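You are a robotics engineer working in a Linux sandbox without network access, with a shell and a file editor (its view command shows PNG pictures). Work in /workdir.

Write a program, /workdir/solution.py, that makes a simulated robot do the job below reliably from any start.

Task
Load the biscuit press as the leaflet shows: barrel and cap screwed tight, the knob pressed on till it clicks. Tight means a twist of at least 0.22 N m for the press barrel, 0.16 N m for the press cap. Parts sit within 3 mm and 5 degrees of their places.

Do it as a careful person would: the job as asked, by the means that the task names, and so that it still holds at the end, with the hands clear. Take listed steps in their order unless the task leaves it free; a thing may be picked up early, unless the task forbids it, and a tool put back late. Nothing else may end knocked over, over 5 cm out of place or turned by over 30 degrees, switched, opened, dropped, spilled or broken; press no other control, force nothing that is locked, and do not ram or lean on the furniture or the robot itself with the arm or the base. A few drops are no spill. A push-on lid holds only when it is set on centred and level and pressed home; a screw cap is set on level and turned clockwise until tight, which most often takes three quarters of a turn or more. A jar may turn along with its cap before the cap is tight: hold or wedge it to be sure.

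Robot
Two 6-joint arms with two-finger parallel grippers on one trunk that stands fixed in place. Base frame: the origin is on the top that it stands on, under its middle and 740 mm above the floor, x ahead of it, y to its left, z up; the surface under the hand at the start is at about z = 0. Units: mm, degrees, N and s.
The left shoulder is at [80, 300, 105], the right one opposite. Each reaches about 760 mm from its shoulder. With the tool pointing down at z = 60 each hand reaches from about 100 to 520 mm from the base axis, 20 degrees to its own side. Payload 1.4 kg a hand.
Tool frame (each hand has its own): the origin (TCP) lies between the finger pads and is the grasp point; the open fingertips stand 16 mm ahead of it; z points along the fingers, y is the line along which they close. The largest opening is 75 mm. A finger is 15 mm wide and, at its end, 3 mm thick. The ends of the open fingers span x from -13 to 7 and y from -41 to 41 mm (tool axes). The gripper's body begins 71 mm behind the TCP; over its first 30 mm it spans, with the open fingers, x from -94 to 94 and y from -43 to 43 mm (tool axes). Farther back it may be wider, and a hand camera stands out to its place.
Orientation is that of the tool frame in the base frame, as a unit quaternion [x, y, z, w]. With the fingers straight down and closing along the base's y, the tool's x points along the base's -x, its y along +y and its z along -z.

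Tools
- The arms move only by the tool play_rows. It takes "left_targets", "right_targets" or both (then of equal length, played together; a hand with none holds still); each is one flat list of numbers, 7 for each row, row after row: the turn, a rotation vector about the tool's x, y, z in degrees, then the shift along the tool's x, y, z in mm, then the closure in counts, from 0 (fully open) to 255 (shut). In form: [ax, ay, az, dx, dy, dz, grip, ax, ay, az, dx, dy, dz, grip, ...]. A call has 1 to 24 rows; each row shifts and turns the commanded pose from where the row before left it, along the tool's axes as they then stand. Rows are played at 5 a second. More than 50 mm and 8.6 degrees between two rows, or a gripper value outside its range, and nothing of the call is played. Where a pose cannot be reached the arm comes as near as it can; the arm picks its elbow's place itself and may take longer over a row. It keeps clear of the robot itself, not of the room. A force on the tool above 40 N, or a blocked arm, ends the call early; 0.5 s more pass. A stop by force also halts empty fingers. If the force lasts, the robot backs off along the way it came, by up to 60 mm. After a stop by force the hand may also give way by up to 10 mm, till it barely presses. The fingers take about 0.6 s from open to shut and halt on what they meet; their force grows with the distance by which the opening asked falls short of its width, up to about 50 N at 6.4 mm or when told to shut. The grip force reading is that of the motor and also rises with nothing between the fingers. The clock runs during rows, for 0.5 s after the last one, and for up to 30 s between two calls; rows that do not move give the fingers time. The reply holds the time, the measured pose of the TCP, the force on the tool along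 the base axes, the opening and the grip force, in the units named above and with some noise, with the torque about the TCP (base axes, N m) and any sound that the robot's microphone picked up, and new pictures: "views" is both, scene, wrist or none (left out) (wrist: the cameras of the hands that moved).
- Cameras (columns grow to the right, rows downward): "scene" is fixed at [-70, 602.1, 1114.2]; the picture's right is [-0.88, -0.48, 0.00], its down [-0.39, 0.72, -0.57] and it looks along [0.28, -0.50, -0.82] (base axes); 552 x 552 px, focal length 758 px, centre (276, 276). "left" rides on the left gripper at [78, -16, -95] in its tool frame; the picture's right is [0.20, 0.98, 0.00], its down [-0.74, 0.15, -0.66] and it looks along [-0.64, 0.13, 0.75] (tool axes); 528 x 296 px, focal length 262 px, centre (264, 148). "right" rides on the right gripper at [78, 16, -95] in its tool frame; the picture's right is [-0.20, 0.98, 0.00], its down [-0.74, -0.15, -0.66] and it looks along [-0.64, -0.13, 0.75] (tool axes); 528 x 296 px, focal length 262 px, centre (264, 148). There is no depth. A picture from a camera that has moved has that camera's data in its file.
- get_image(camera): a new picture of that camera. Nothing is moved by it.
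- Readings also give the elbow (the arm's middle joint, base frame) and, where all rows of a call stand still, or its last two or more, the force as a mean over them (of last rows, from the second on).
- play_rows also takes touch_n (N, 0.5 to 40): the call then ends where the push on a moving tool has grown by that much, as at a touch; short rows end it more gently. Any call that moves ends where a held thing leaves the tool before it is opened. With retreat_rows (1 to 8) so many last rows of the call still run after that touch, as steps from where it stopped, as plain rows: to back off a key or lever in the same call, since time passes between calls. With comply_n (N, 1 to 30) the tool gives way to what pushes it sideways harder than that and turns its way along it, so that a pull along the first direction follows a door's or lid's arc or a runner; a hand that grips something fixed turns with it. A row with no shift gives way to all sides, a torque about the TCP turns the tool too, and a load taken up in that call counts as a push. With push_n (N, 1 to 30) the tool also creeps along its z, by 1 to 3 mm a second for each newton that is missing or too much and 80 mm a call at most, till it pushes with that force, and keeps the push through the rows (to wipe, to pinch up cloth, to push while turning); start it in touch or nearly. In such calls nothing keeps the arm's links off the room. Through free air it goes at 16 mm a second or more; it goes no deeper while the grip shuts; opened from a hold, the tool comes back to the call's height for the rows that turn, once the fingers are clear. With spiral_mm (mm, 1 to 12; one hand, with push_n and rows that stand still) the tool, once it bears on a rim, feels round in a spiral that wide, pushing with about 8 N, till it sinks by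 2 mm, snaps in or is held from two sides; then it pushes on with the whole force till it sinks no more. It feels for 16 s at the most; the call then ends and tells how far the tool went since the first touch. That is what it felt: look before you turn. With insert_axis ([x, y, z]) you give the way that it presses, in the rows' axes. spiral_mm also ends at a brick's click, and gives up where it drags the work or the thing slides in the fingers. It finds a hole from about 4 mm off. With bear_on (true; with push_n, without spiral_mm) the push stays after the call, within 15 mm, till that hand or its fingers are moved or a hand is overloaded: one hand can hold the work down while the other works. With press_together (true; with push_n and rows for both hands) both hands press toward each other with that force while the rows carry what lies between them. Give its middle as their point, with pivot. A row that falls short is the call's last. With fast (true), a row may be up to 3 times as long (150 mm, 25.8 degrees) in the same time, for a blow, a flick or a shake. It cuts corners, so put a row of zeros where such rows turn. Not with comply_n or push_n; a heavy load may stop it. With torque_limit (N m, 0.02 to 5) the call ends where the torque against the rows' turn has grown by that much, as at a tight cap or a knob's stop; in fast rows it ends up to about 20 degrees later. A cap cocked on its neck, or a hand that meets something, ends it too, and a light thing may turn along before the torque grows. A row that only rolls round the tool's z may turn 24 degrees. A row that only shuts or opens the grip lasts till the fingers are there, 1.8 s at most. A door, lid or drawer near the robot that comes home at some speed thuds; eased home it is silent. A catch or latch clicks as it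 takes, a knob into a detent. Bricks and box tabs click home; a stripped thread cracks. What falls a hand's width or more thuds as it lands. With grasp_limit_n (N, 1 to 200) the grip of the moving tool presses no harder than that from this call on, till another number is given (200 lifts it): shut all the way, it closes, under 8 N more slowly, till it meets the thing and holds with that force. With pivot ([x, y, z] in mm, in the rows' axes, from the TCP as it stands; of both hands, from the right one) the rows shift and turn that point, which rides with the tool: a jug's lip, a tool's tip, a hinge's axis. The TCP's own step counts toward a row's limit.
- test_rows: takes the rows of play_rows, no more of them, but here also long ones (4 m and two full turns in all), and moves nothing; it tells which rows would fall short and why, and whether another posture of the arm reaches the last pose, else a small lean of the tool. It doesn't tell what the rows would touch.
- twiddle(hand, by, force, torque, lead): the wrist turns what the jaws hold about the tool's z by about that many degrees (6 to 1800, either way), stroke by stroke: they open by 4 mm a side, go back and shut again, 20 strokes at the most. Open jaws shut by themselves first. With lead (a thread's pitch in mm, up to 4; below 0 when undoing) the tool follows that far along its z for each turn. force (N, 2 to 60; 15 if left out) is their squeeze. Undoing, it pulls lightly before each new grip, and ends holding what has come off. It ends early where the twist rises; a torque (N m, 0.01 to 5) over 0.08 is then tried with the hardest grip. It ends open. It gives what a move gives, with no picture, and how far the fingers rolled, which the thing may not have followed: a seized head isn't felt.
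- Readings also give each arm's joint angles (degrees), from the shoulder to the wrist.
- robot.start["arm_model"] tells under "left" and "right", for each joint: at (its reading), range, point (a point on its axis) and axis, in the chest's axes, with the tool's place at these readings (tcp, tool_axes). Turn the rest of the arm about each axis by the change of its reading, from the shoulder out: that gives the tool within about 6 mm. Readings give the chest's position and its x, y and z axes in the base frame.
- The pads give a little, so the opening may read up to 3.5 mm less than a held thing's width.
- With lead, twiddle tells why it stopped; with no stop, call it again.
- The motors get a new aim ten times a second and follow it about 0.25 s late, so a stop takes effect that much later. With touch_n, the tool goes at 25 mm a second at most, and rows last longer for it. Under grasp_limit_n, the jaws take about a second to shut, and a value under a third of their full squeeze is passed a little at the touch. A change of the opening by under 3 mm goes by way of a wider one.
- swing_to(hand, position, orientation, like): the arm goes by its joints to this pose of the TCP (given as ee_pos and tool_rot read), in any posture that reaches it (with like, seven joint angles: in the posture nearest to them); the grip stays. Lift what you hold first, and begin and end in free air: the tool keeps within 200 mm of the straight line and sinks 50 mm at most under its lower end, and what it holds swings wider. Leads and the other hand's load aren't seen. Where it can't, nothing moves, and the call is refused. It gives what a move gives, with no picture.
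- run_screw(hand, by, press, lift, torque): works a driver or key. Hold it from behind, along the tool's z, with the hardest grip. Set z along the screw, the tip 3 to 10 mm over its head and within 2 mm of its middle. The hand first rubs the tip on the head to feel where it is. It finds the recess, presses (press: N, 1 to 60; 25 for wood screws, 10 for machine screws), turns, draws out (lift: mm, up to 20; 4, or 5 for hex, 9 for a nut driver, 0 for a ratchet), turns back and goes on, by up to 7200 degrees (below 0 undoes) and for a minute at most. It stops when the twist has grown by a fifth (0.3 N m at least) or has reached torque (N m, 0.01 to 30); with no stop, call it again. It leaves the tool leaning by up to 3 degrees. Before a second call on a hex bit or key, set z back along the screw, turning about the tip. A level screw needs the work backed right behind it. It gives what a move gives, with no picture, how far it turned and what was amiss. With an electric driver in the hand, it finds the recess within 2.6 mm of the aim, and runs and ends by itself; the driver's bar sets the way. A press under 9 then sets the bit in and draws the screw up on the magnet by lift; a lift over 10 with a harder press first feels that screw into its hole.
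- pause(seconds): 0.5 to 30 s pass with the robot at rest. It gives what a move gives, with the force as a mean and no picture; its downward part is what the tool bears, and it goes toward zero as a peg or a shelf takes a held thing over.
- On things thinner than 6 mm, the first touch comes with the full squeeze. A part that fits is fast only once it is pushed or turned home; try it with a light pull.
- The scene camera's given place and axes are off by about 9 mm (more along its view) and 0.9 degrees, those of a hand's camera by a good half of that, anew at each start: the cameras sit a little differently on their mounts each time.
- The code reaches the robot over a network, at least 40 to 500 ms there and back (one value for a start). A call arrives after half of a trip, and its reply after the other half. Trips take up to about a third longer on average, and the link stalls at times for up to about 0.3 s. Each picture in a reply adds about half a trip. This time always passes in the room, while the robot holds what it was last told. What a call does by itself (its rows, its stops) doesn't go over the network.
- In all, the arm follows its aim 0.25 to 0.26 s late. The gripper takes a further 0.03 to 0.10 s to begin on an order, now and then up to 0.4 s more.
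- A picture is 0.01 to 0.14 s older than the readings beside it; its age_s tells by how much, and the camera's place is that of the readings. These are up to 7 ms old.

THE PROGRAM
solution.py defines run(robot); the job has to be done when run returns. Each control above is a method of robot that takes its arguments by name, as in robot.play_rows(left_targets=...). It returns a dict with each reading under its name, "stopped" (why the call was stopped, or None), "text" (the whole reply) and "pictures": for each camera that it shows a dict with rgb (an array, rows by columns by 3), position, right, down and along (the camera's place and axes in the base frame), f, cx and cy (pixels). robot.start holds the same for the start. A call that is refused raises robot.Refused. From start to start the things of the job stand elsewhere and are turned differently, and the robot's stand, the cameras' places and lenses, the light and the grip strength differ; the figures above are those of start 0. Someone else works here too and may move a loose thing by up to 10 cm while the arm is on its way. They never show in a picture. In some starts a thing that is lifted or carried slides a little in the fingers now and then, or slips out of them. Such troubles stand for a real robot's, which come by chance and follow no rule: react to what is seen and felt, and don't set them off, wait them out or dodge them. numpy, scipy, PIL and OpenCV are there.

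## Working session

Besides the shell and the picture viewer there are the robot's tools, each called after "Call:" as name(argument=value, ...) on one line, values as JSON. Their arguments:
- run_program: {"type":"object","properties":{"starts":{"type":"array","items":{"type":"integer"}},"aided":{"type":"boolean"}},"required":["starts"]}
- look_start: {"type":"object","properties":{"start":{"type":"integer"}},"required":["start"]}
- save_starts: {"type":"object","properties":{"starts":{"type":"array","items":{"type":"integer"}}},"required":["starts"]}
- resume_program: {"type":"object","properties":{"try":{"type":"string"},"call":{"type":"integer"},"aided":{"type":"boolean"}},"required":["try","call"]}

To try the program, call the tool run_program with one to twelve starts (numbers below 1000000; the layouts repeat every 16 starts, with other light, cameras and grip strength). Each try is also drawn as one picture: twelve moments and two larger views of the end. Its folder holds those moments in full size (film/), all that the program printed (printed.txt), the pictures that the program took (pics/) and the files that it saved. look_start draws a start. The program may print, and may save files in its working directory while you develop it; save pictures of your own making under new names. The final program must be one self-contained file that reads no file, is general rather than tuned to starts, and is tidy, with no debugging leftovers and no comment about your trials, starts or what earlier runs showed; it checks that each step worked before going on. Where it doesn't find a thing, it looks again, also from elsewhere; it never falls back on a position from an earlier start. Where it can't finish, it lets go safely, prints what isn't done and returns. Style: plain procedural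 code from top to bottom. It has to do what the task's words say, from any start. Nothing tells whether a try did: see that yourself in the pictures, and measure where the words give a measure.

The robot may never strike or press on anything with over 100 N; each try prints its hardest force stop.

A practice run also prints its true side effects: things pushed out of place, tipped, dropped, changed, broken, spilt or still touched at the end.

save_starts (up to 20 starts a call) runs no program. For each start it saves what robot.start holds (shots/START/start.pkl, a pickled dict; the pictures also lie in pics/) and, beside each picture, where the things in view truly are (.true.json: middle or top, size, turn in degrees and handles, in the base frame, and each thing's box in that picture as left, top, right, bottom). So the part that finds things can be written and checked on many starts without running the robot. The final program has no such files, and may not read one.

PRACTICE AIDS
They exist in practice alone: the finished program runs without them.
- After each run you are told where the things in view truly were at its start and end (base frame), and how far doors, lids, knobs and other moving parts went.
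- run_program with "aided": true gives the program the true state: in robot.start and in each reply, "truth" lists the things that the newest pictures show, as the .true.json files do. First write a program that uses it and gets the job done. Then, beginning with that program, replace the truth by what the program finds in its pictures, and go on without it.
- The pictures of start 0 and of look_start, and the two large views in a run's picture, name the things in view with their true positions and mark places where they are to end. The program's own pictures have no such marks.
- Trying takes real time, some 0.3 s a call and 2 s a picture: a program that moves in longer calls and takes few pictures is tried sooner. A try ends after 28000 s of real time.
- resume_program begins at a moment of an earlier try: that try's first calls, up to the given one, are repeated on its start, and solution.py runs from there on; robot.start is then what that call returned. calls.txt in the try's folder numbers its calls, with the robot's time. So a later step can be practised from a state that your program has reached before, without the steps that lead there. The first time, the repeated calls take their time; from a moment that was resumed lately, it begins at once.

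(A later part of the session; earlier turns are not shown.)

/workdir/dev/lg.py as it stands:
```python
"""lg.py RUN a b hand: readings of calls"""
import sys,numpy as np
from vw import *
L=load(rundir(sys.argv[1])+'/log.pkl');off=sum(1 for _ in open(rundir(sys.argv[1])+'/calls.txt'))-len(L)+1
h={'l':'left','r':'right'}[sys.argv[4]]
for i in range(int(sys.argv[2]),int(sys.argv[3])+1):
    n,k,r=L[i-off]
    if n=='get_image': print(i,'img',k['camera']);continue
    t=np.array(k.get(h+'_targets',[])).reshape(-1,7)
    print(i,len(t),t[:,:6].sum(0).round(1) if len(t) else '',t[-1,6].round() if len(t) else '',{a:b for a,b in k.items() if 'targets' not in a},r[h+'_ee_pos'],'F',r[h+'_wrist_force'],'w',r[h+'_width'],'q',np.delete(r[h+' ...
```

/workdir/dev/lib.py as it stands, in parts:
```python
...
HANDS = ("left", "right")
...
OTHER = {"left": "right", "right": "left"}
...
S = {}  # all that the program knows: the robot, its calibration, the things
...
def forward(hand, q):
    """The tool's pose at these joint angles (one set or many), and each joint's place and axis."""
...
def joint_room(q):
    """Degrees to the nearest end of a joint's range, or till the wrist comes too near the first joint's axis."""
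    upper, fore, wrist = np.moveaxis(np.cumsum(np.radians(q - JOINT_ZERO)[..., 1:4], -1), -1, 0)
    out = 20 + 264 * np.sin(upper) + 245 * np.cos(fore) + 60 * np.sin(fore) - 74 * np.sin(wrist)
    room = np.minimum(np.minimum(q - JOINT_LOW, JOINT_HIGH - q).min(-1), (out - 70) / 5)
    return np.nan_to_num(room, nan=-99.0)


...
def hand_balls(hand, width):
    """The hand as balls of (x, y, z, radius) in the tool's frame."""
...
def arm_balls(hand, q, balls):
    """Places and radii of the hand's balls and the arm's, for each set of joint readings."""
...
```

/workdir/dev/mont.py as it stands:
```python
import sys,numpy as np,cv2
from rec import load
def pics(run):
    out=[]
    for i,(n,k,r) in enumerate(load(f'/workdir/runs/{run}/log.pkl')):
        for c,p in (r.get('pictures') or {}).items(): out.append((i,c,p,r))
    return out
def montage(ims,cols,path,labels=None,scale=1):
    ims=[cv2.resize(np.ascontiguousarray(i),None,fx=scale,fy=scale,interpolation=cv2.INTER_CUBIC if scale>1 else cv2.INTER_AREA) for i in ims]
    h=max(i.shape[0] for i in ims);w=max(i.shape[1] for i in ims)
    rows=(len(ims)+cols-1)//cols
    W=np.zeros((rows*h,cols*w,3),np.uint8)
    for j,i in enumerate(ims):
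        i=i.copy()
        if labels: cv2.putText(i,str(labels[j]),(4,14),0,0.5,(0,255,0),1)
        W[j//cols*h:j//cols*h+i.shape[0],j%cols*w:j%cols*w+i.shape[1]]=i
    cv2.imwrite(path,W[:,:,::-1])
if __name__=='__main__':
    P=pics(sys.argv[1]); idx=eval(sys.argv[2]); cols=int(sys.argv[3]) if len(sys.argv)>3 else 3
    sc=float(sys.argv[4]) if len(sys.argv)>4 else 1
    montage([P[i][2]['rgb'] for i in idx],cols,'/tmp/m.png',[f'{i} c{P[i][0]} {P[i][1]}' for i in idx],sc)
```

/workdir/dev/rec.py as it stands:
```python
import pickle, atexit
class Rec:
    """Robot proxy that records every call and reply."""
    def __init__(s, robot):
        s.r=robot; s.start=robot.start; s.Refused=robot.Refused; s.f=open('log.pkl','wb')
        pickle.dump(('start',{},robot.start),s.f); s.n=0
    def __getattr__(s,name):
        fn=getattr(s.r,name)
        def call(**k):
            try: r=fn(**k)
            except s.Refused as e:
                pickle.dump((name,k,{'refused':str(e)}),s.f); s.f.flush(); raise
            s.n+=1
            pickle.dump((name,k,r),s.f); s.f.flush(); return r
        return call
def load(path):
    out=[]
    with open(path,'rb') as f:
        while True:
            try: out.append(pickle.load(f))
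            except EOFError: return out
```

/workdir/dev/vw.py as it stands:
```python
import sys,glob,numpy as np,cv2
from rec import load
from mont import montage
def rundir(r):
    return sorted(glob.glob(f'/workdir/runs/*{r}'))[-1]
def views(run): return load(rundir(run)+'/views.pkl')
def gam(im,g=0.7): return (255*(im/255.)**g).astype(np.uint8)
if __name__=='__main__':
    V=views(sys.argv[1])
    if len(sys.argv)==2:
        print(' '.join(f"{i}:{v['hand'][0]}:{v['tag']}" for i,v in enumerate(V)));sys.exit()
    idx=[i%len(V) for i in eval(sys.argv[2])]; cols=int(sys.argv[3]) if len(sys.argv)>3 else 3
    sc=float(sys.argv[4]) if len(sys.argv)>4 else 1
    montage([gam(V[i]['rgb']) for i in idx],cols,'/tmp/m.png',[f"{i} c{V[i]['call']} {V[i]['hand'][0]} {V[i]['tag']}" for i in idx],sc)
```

Call:
run_program(starts=[50], aided=true)

```text
start 50: the program ran to its end; ended at 290 s after 1503 calls; force stops 0; side effects: none; picture: runs/027_start50/film.png
truly, at the start (base frame, mm): press foot ring middle [136.0, 69.0, 15.0], turned 2.0 degrees; star disc middle [182.0, 219.0, 31.0], turned -96.0 degrees; plain dough roll middle [245.0, 320.0, 21.0], turned 174.0 degrees; cocoa dough roll middle [114.0, 192.0, 15.0], turned 104.0 degrees; press plunger middle [374.0, 62.0, 53.0], turned -176.0 degrees; press barrel middle [196.0, -146.0, 73.0], turned -161.0 degrees; press cap middle [90.0, -103.0, 12.0], turned 160.0 degrees; plunger knob middle [350.0, -84.0, 13.0], turned -47.0 degrees; press parts board middle [265.0, -176.0, 9.0], turned -87.0 degrees; dough board middle [250.0, 212.0, 15.0], turned -96.0 degrees; biscuit press leaflet middle [519.0, 30.0, 133.0], turned -92.0 degrees; pipette rack middle [215.0, 530.0, 15.0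], turned -90.0 degrees; grape juice pipette middle [192.0, 531.0, 37.0], turned -90.0 degrees; apple juice pipette middle [148.0, 529.0, 37.0], turned -90.0 degrees; four cup tin middle [215.0, 675.0, 14.0], turned -90.0 degrees; cake feeding leaflet middle [464.0, 725.0, 133.0], turned -90.0 degrees
truly, at the end (base frame, mm): press foot ring middle [136.0, 69.0, 15.0], turned 2.0 degrees; star disc middle [182.0, 219.0, 31.0], turned -96.0 degrees; plain dough roll middle [245.0, 320.0, 21.0], turned 174.0 degrees; cocoa dough roll middle [114.0, 192.0, 15.0], turned 104.0 degrees; press plunger middle [374.0, 62.0, 53.0], turned -176.0 degrees; grape juice pipette middle [236.0, 529.0, 37.0], turned -90.0 degrees; apple juice pipette middle [280.0, 530.0, 37.0], turned -90.0 degrees; dough board middle [250.0, 212.0, 15.0], turned -96.0 degrees; grape juice pipette middle [192.0, 531.0, 37.0], turned -90.0 degrees; apple juice pipette middle [148.0, 529.0, 37.0], turned -90.0 degrees; pipette rack middle [215.0, 530.0, 15.0], turned -90.0 degrees; press parts board middle [265.0, -176.0, 9.0], turned -87.0 degrees; four cup tin middle [215.0, 675.0, 14.0], turned -90.0 degrees; biscuit press leaflet middle [519.0, 30.0, 133.0], turned -92.0 degrees
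```

```bash
cd /workdir; cat runs/027_start50/dev.txt | cut -c1-600
```

```text
[<function Robot.__getattr__.<locals>.call at 0x7fbacf0d58a0>] {'stopped': None, 'left hand would fall short': "row 23, 24 (row 23: the arm would meet the robot's body; short by 6.0 mm and 2.0 degrees; no clear posture reaches the last pose from here; it does with the tool turned by [9.0, 12.0, 1.0] degrees about the base axes)", 'truth': [{'name': 'press foot ring', 'centre': [136.0, 69.0, 15.0], 'size': [82.0, 82.0, 30.0], 'yaw': 2.0, 'tilt': 0, 'foot_top_z': [0.0, 30.0]}, {'name': 'star disc', 'centre': [182.0, 219.0, 31.0], 'size': [50.0, 50.0, 2.0], 'yaw': -96.0, 'tilt': 0, 'foot_top_z': 
[<function Robot.__getattr__.<locals>.call at 0x7fbacf0d58a0>]  right hand would fall short: row 23, 24 (row 23: the arm would meet the other arm; short by 7.0 mm and 1.0 degrees; another posture of the arm reaches the last pose)
[<function Robot.__getattr__.<locals>.call at 0x7fbacf0d58a0>]  every row is in reach
[<function Robot.__getattr__.<locals>.call at 0x7fbacf0d58a0>]  every row is in reach
[<function Robot.__getattr__.<locals>.call at 0x7fbacf0d58a0>]  every row is in reach
[<function Robot.__getattr__.<locals>.call at 0x7fbacf0d58a0>]  every row is in reach
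[<function Robot.__getattr__.<locals>.call at 0x7fbacf0d58a0>]  every row is in reach
[<function Robot.__getattr__.<locals>.call at 0x7fbacf0d58a0>]  right hand would fall short: row 17, 18, 19, 20, 21, 22, 23, 24 (row 17: the arm would meet the other arm; short by 4.0 mm and 1.0 degrees; another posture of the arm reaches the last pose)
[<function Robot.__getattr__.<locals>.call at 0x7fbacf0d58a0>]  left hand would fall short: row 14, 15, 16, 17, 18, 19, 20, 21, 22, 23, 24 (row 14: the arm would meet the other arm; short by 15.0 mm and 1.0 degrees; another posture of the arm reaches the last pose)
[<function Robot.__getattr__.<locals>.call at 0x7fbacf464400>] 1500
```

```bash
cd /workdir/dev; cat > sc.py <<'EOF'
from offl import *
import re,collections
D=pickle.load(open('../runs/027_start50/tests.pkl','rb'))
body=[];arm=[];C=collections.Counter()
for a,Q,text in D:
    F={}
    for h in HANDS:
        m=re.search(h+r' hand would fall short: row (\d+).*?\(row \d+: ([^;]*);',text)
        if m: F[h]=(int(m[1])-1,m[2])
    C[(len(Q),tuple(v[1] for v in F.values()))]+=1
    if len(Q)==1:
        k,why=F.get(a,(24,''))
        if k>4 and (k==24 or 'body' in why):
            body+=[(a,q,0) for q in Q[a][max(k-3,4):k]]+[(a,q,1) for q in Q[a][k:k+1]]
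    elif OTHER[a] not in F:
        k,why=F.get(a,(24,''))
        if k>5 and (k==24 or 'other arm' in why):
            qb=Q[OTHER[a]][-1]
            arm+=[(a,q,qb,0) for q in Q[a][max(k-3,5):k]]+[(a,q,qb,1) for q in Q[a][k:k+1]]
if __name__=='__main__':
    print(C,len(body),sum(b[-1] for b in body),len(arm),sum(b[-1] for b in arm))
    S['error']={h:np.zeros(20) for h in HANDS}
    def tag(i,n): return ['up','up','elbow','fore','fore','fore','fore','j4'][i-n] if i>=n else 'motor' if i>=n-3 else 'cam' if i>=n-7 else 'plate' if i>=n-37 else 'finger'
    G=collections.defaultdict(list)
    for a,q,qb,y in arm:
        hb=hand_balls(a,75);A,ra=arm_balls(a,q[None],hb);B,rb=arm_balls(OTHER[a],qb[None],hand_balls(OTHER[a],75))
        d=cdist(A[0],B[0])-ra[:,None]-rb;i,j=np.unravel_index(d.argmin(),d.shape)
        if y: G[tuple(sorted((tag(i,len(hb)),tag(j,len(hb)))))].append(d.min())
    for k,v in G.items(): print(k,len(v),np.percentile(v,[0,10,50,90,100]).round())
    G=collections.defaultdict(list)
    for a,q,y in body:
        hb=hand_balls(a,75);A,ra=arm_balls(a,q[None],hb);d=np.hypot(A[0,:,0],A[0,:,1])-ra;i=d.argmin()
        if y: G[tag(i,len(hb)),int(A[0,i,2]//100)].append(d.min())
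    for k,v in sorted(G.items()): print(k,len(v),np.percentile(v,[0,10,50,90,100]).round())
EOF
OMP_NUM_THREADS=1 python3 sc.py
```

```text
Counter({(2, ('the arm would meet the other arm',)): 617, (2, ()): 370, (1, ()): 321, (1, ("the arm would meet the robot's body",)): 176, (2, ("the arm would meet the robot's body",)): 10, (1, ('the arm would meet the other arm',)): 3, (2, ("the arm would meet the robot's body", 'the arm would meet the other arm')): 2, (2, ('the arm would meet the other arm', "the arm would meet the robot's body")): 1}) 1643 170 3572 616
('finger', 'j4') 80 [-16.  -7.  18.  46.  54.]
('finger', 'motor') 143 [-33. -24.  -9.  51.  58.]
('cam', 'cam') 4 [-17. -17. -16.  -4.  -0.]
('cam', 'plate') 28 [-25. -22. -16.  -0.  45.]
('finger', 'plate') 131 [-10.  -7.  -2.  38.  60.]
('finger', 'finger') 57 [ 2.  5. 19. 46. 58.]
('cam', 'finger') 43 [-16. -12.  -1.  25.  43.]
('fore', 'j4') 12 [-38. -35. -21.   0.   4.]
('cam', 'j4') 15 [-23. -17.  -4.  27.  52.]
('j4', 'plate') 9 [-13. -11.  -1.  20.  38.]
('fore', 'plate') 6 [-10.  -5.   7.  33.  48.]
('motor', 'plate') 17 [-42. -39. -22.  -2.  39.]
('plate', 'plate') 29 [-18. -17. -11.  -7.  -1.]
('finger', 'fore') 5 [-29. -24.   2.   8.   8.]
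('cam', 'motor') 25 [-34. -16.  31.  51.  55.]
('fore', 'motor') 3 [12. 13. 18. 40. 46.]
('j4', 'j4') 4 [-16.  -9.  14.  37.  44.]
('j4', 'motor') 3 [29. 32. 40. 50. 53.]
('finger', 'up') 1 [31. 31. 31. 31. 31.]
('motor', 'motor') 1 [-35. -35. -35. -35. -35.]
('cam', 0) 9 [17. 20. 24. 29. 37.]
('cam', 1) 18 [-15. -10.   2.  26.  99.]
('cam', 2) 5 [-8. -5. -1. 15. 22.]
('finger', 0) 17 [ 20.  21.  29.  50. 115.]
('finger', 1) 44 [  0.   2.  15.  35. 113.]
('finger', 2) 3 [5. 5. 5. 6. 6.]
('fore', 2) 9 [-17.   1.  19.  37.  47.]
('fore', 3) 6 [-30. -22. -11.   4.   5.]
('j4', 2) 9 [-16.  -7.  16.  27.  41.]
('j4', 3) 8 [-28. -28. -21.  15.  21.]
('j4', 4) 2 [-39. -38. -34. -30. -29.]
('motor', 1) 1 [31. 31. 31. 31. 31.]
('motor', 2) 3 [-16. -16. -12.  -2.   1.]
('motor', 3) 4 [-18. -16. -11.  -6.  -5.]
('plate', 1) 12 [-7. -5.  7. 26. 47.]
('plate', 2) 20 [-8. -6. -3.  6. 17.]
```

```bash
cd /workdir/dev; cat > sc2.py <<'EOF'
from sc import *
from scipy.optimize import minimize
def fr(hs,qs):
    out=[]
    for h,q in zip(hs,qs):
        p,R,J=forward(h,q);out.append((p,R,J[1][0],J[2][0],J[3][0],J[4][0],J[0][0]))
    return [np.array(c) for c in zip(*out)]
A=fr([d[0] for d in arm],[d[1] for d in arm]);B=fr([OTHER[d[0]] for d in arm],[d[2] for d in arm]);y=np.array([d[3] for d in arm])
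T=fr([d[0] for d in body],[d[1] for d in body]);yb=np.array([d[2] for d in body])
def balls(F,x):
    p,R,sh,el,j4,w,_=F;P=[];r=[]
    def seg(a,b,ra,rb,n):
        for k in np.linspace(0,1,n): P.append(a+(b-a)*k);r.append(ra+(rb-ra)*k)
    t=lambda a,b:p+R@np.array([a,0,b])
    seg(sh,el,x[0],x[0],5);seg(el,j4,x[1],x[1],7);seg(j4,w,x[2],x[2],3)
    seg(t(x[3],x[4]),t(x[5],x[6]),x[7],x[8],6)
    seg(t(x[9],x[10]),t(x[11],x[12]),x[13],x[14],4)
    return np.stack(P,1),np.array(r)
def gap(x):
    a,r=balls(A,x);b,_=balls(B,x)
    d=np.sqrt(np.maximum((a*a).sum(2)[:,:,None]+(b*b).sum(2)[:,None]-2*a@b.transpose(0,2,1),0))-r[:,None]-r
    return d.reshape(len(d),-1).min(1)
def loss(x,s): g=gap(x);return np.logaddexp(0,np.where(y,g,-g)/s)@np.where(y,2,1)/len(y)
if __name__=='__main__':
  for x in ([45,45,45,-44,-166,-44,-80,45,45,0,-80,0,0,45,45],[45,45,45,-44,-166,0,0,45,45,-44,-100,-44,-20,45,45]):
    x=np.array(x,float)
    for s in (8,3):
        x=minimize(loss,x,args=(s,),method='L-BFGS-B',options=dict(maxiter=25,eps=0.3)).x
        g=gap(x);print(x.round(),loss(x,s).round(3),'miss',((g>0)&(y==1)).sum(),((g<0)&(y==0)).sum(),np.percentile(g[y==1],[50,90,99,100]).round(),np.percentile(g[y==0],[0,1,5]).round(),flush=True)
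EOF
OMP_NUM_THREADS=1 timeout 550 python3 sc2.py
```

```text
[  81.  -24.   72.  -53. -165.  -36. -114.   16.   65.   42. -115.    7.  -25.   13.   39.] 0.744 miss 251 450 [-10.  31.  56.  67.] [-63. -38. -17.]
[  73.  -24.   71.  -53. -165.  -38. -125.   16.   68.   59.  -78.    4.  -23.   13.   39.] 1.676 miss 249 469 [-9. 31. 52. 61.] [-64. -38. -17.]
[  57.   10.   73.  -34. -170.    6.  -16.   57.   33.  -27.  -99.  -18.  -44.   62.   -1.] 0.749 miss 252 451 [-11.  33.  54.  72.] [-63. -39. -17.]
[  82.    8.   73.  -34. -174.   11.  -10.   43.   31.  -26.  -96.  -18.  -44.   62.   -1.] 1.689 miss 243 471 [-12.  31.  54.  70.] [-63. -39. -17.]
```

```bash
cd /workdir/dev; cat > sc3.py <<'EOF'
from sc import *
S['error']={h:np.zeros(20) for h in HANDS}
G=collections.defaultdict(list);rows=[]
for a,q,qb,y in arm:
    hb=hand_balls(a,75);A,ra=arm_balls(a,q[None],hb);B,rb=arm_balls(OTHER[a],qb[None],hand_balls(OTHER[a],75))
    d=cdist(A[0],B[0])-ra[:,None]-rb
    G[a,y].append(d.min())
    if y and d.min()>42: rows.append((a,q.round(),qb.round(),forward(a,q)[0].round(),forward(OTHER[a],qb)[0].round(),d.min().round()))
for k,v in G.items(): print(k,len(v),np.histogram(v,range(-40,101,10))[0])
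for r in rows[:8]: print(*r)
n=0
for a,Q,t in D:
    if len(Q)==2 and 'other arm' in t and n<8: n+=1;print(a,t[:170])
EOF
OMP_NUM_THREADS=1 python3 sc3.py
```

```text
('right', 0) 1471 [  3  13  78 171 168 138 135 139 121 118  86  90  69  52]
('right', 1) 304 [11 19 53 69 40 33 26 18 19 15  1  0  0  0]
('left', 0) 1485 [  1  22  71 201 180 153 123 115 125 128 114  86  49  37]
('left', 1) 312 [ 3 29 44 77 43 23 26 29 26 11  0  0  0  0]
right [ 58. -14. 112.  51. 101. -17.] [ 69. -10. 124.  55. 113.  88.] [253. -77. 166.] [178.  61.  78.] 47.0
right [ 30.  -4.  91.  72.  80. -58.] [58. 13. 97. 62. 71. 14.] [ 329. -152.  206.] [176.  -5. 101.] 58.0
left [ 22. -13. 103.  54.  78.  -3.] [54. 27. 79. 76. 83. 47.] [336. 154. 206.] [225.  17.  96.] 49.0
left [ 33.  -8. 104.  35.  91.  -3.] [ 50.  18.  85.  74. 105.  68.] [388.  96. 213.] [286. -31. 116.] 45.0
right [  9. -21. 114.  60.  84.  27.] [ 60.  44.  64.  73.  59. -51.] [ 295. -225.  169.] [219. -94.  44.] 42.0
left [ 34.  13.  89.  77. 119.  43.] [ 37.  19.  65.  77.  44. -42.] [342. 174. 137.] [309.   9. 228.] 49.0
right [60.  8. 77. 38. 80.  9.] [ 59. -35. 130.  57.  68. -75.] [266. 126. 282.] [155. 100. 136.] 42.0
right [ 41.   2.  88.  51. 110.  19.] [ 54.  15. 104.  62.  39. -98.] [381. -74. 221.] [177. -30.  80.] 43.0
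right right hand would fall short: row 23, 24 (row 23: the arm would meet the other arm; short by 7.0 mm and 1.0 degrees; another posture of the arm reaches the last pose)
right right hand would fall short: row 17, 18, 19, 20, 21, 22, 23, 24 (row 17: the arm would meet the other arm; short by 4.0 mm and 1.0 degrees; another posture of the arm rea
left left hand would fall short: row 14, 15, 16, 17, 18, 19, 20, 21, 22, 23, 24 (row 14: the arm would meet the other arm; short by 15.0 mm and 1.0 degrees; another posture of
left left hand would fall short: row 21, 22, 23, 24 (row 21: the arm would meet the other arm; short by 11.0 mm and 2.0 degrees; another posture of the arm reaches the last po
right right hand would fall short: row 23, 24 (row 23: the arm would meet the other arm; short by 3.0 mm and 0.0 degrees; another posture of the arm reaches the last pose)
left left hand would fall short: row 15, 16, 17, 18, 19, 20, 21, 22, 23, 24 (row 15: the arm would meet the other arm; short by 18.0 mm and 2.0 degrees; another posture of the
left left hand would fall short: row 16, 17, 18, 19, 20, 21, 22, 23, 24 (row 16: the arm would meet the other arm; short by 11.0 mm and 2.0 degrees; another posture of the arm
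right right hand would fall short: row 16, 17, 18, 19, 20, 21, 22, 23, 24 (row 16: the arm would meet the other arm; short by 3.0 mm and 1.0 degrees; another posture of the arm
```

```bash
cd /workdir/dev; cat > sc3.py <<'EOF'
from sc import *
S['error']={h:np.zeros(20) for h in HANDS}
G=collections.defaultdict(list)
for a,q,y in body:
    hb=hand_balls(a,75);A,ra=arm_balls(a,q[None],hb);d=np.hypot(A[0,:,0],A[0,:,1])-ra
    G[y].append(d.min())
    if y and d.min()>42: print(a,q.round(),forward(a,q)[0].round(),d.min().round(),A[0,d.argmin()].round(),joint_room(q).round())
for k,v in G.items(): print(k,len(v),np.histogram(v,range(-40,101,10))[0])
EOF
OMP_NUM_THREADS=1 python3 sc3.py
```

```text
left [ 74. -29. 141.  63.  98.  82.] [ 84. 145.  55.] 99.0 [-13. 119. 145.] 15.0
left [ 83.  40.  72.  71. 132. 107.] [ 194. -126.   42.] 47.0 [ 96.  11. 291.] 11.0
right [ 83.  17. 116.  71. 100.  55.] [  76. -104.   23.] 46.0 [ 32. -33.  57.] 17.0
left [103. -12. 133.  61. 106.  13.] [ 59. 140.  52.] 47.0 [  1.  58. 123.] 27.0
left [ 76.  10. 116.  46.  76.  -2.] [91.  8. 29.] 45.0 [43. 13. 84.] 42.0
right [ 90. -25. 147.  42.  66. -88.] [ 31. -86.  33.] 45.0 [  6. -45. 107.] 20.0
right [ 96. -42. 148.  54.  96. -52.] [  96. -144.   60.] 83.0 [ 47. -68. 145.] 10.0
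right [ 51. -43. 165.   9.  56. -19.] [137. -77.  47.] 113.0 [ 88. -71. 142.] 10.0
right [ 70.   9. 118.  52.  71.  15.] [ 86. -38.  37.] 51.0 [ 47. -20.  35.] 36.0
right [ 71.  18. 110.  78.  43. -93.] [ 53. -45.  55.] 47.0 [ 35. -32. 166.] 10.0
left [ 96. -40. 157.  24. 105.  38.] [54. 78. 41.] 50.0 [35. 36. 99.] 14.0
right [ 89. -38. 156.  43. 127.  79.] [ 128. -130.   28.] 115.0 [ 74. -88.  87.] 11.0
0 1473 [ 10  20  27  69 142 139 134 150 139 139 115  80  71  62]
1 170 [ 1  7 13 27 44 24 30 10  8  2  0  0  1  1]
```

```bash
cd /workdir/dev; grep -n -A12 'put cocoa' ../runs/026_start53/dev.txt | head -8 | cut -c1-200; python3 lg.py 026_start53 236 262 l | grep -v img | cut -c1-200; python3 vw.py 026_start53 "[67,68,72,73]" 2 1
```

```text
75:[211] ===== put cocoa roll t=444 real=432
76-[217]   best_fits ['63l', '64l'] cocoa roll [276.7 117.7  20.7] tilt 90.0@96 fit 0.47 | next [(90, 0.23), (90, 0.18)]
77-[217]   move left cost 7.6 lean 80 world 10 to press
78-[222]    again ['65l'] cocoa roll fit 0.40 d [0.2 0.1 0.1]
79-[224]    again ['66l'] cocoa roll fit 0.40 d [-0. -0.  0.]
80-[227]    again ['67l'] cocoa roll fit 0.41 d [ 0.2 -0.   0.1]
81-[230]    in hand ['68l'] held [22.7  0.3  8.2] lean 79.4 y0.1 fit 0.41
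82-[235]    in hand ['70l!', '71r'] held [21.3  0.2  8.9] lean 78.6 y0.1 fit 0.44
236 3 [-0.   0.8 -0.  12.7  0.8  2.8] 255.0 {} [177.3, 52.7, 145.6] F [0.8, 1.0, 1.0] w 41.3 q [ 36 -42 159  -8  35  -8] 
237 1 [-0.6  0.5  2.  -5.8  1.9 -5.4] 255.0 {} [178.3, 57.0, 147.0] F [0.3, -0.8, -1.5] w 41.3 q [ 35 -43 158  -4  35 -12] 
238 1 [-0.5 -0.6  1.2 -6.8  2.9 -1.3] 255.0 {} [181.7, 57.5, 153.7] F [-0.3, 0.1, -0.3] w 41.3 q [ 34 -44 157  -4  35 -12] 
239 1 [ 0.3 -0.  -0.  -0.5  0.2  0.4] 255.0 {} [182.0, 56.4, 154.3] F [0.2, -0.5, -0.4] w 41.3 q [ 34 -43 157  -4  35 -12] 
240 1 [-0.  -0.1  0.1 -0.2  0.2 -0.3] 255.0 {} [183.0, 57.1, 154.2] F [-0.5, -0.1, -0.9] w 41.3 q [ 34 -43 157  -4  34 -12] 
241 1 [ 0.1 -0.   0.1 -0.7 -0.5  0.2] 255.0 {} [182.5, 56.6, 155.8] F [-1.0, -0.1, -2.4] w 41.3 q [ 34 -43 157  -4  34 -12] 
242 1 [-0.   0.1 -0.1  1.1 -0.2  0.1] 255.0 {} [183.3, 56.9, 155.6] F [0.6, 0.0, -0.5] w 41.3 q [ 34 -43 157  -4  34 -12] 
243 1 [ 0.1  0.1 -0.2  0.8 -0.8  0.3] 255.0 {} [182.6, 56.6, 156.3] F [-0.3, 0.1, 0.0] w 41.3 q [ 34 -44 157  -4  34 -12] 
244 1 [-0.   0.1 -0.3  1.2 -0.1  0.2] 255.0 {} [182.1, 56.9, 154.5] F [-0.5, -0.3, 0.0] w 41.3 q [ 34 -43 157  -3  34 -12] 
247 1 [ 0.  -0.5 -0.2 -0.4  0.4  0.4] 255.0 {} [183.0, 56.4, 155.5] F [0.1, -0.5, -0.3] w 41.3 q [ 34 -43 157  -5  34 -12] 
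248 1 [ 0.1  0.  -0.1  0.4 -0.4  0.1] 255.0 {} [182.2, 55.8, 155.2] F [0.3, 1.3, 1.4] w 41.3 q [ 34 -43 157  -5  34 -11] 
249 1 [ 0.  -0.1 -0.  -0.2  0.4 -0.4] 255.0 {} [183.3, 56.6, 155.8] F [-0.5, -0.7, -1.5] w 41.3 q [ 34 -44 157  -5  34 -12] 
250 1 [ 0.2  0.1 -0.2  0.6 -0.6  0.3] 255.0 {} [181.7, 56.2, 155.4] F [0.2, 0.6, -0.1] w 41.0 q [ 34 -43 157  -5  34 -11] 
251 1 [-0.2  0.   0.2  0.3  0.7 -0.1] 255.0 {} [181.5, 56.8, 154.1] F [-0.7, 0.2, -0.2] w 41.0 q [ 34 -43 157  -5  34 -12] 
252 1 [-0.2  0.  -0.1  0.1  0.4 -0. ] 255.0 {} [182.2, 56.4, 152.8] F [-0.8, -1.3, -0.2] w 41.0 q [ 34 -43 157  -5  34 -12] 
253 1 [-0.3 -0.1  0.1 -1.1 -0.2 -0.5] 255.0 {} [182.4, 56.9, 155.2] F [-0.5, -0.4, -0.1] w 41.0 q [ 34 -44 157  -5  34 -12] 
254 1 [ 0.3  0.1 -0.3  0.9 -0.3  0.3] 255.0 {} [182.3, 57.3, 153.2] F [-0.8, 0.0, -0.5] w 41.0 q [ 34 -44 157  -4  34 -11] 
255 1 [ 0.3 -0.   0.1 -0.2 -0.5  0.2] 255.0 {} [181.4, 56.8, 152.8] F [-0.6, 0.7, -1.6] w 41.0 q [ 34 -43 157  -4  34 -11] 
256 4 [ 0.   0.  -0.  12.7  1.4  3.2] 255.0 {} [183.5, 55.3, 145.2] F [-0.1, -0.4, -0.1] w 41.0 q [ 34 -42 159  -9  34 -11] 
257 12 [-0.   0.   0.  -5.5 -2.6 -1.3] 255.0 {} [179.6, 56.5, 148.0] F [0.0, 0.2, 0.1] w 41.0 q [ 35 -43 159  -6  34 -11] 
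258 11 [-0.  -0.1 -0.  -3.   3.7 -0.8] 255.0 {} [183.9, 57.0, 148.1] F [-1.1, -0.4, -0.3] w 41.0 q [ 34 -42 158  -6  34 -12] 
259 11 [-0.   0.1  0.   0.6 -5.5  0.2] 255.0 {} [178.9, 56.9, 151.1] F [-0.7, -0.1, -0.7] w 41.0 q [ 35 -44 158  -5  34 -11] 
260 11 [-0.  -0.1 -0.  -3.7  6.7 -1. ] 255.0 {} [185.6, 56.3, 151.0] F [-0.2, -0.9, -0.6] w 41.0 q [ 34 -42 157  -6  33 -12] 
261 11 [-0.   0.1  0.   1.1 -8.5  0.3] 255.0 {} [177.8, 56.8, 154.0] F [0.0, 0.3, 0.6] w 41.0 q [ 35 -44 158  -4  34 -11] 
262 11 [-0.  -0.1 -0.  -4.1  9.7 -1.1] 255.0 {} [186.7, 56.9, 153.8] F [0.6, -1.2, -0.8] w 41.0 q [ 33 -42 157  -5  33 -12] 
```

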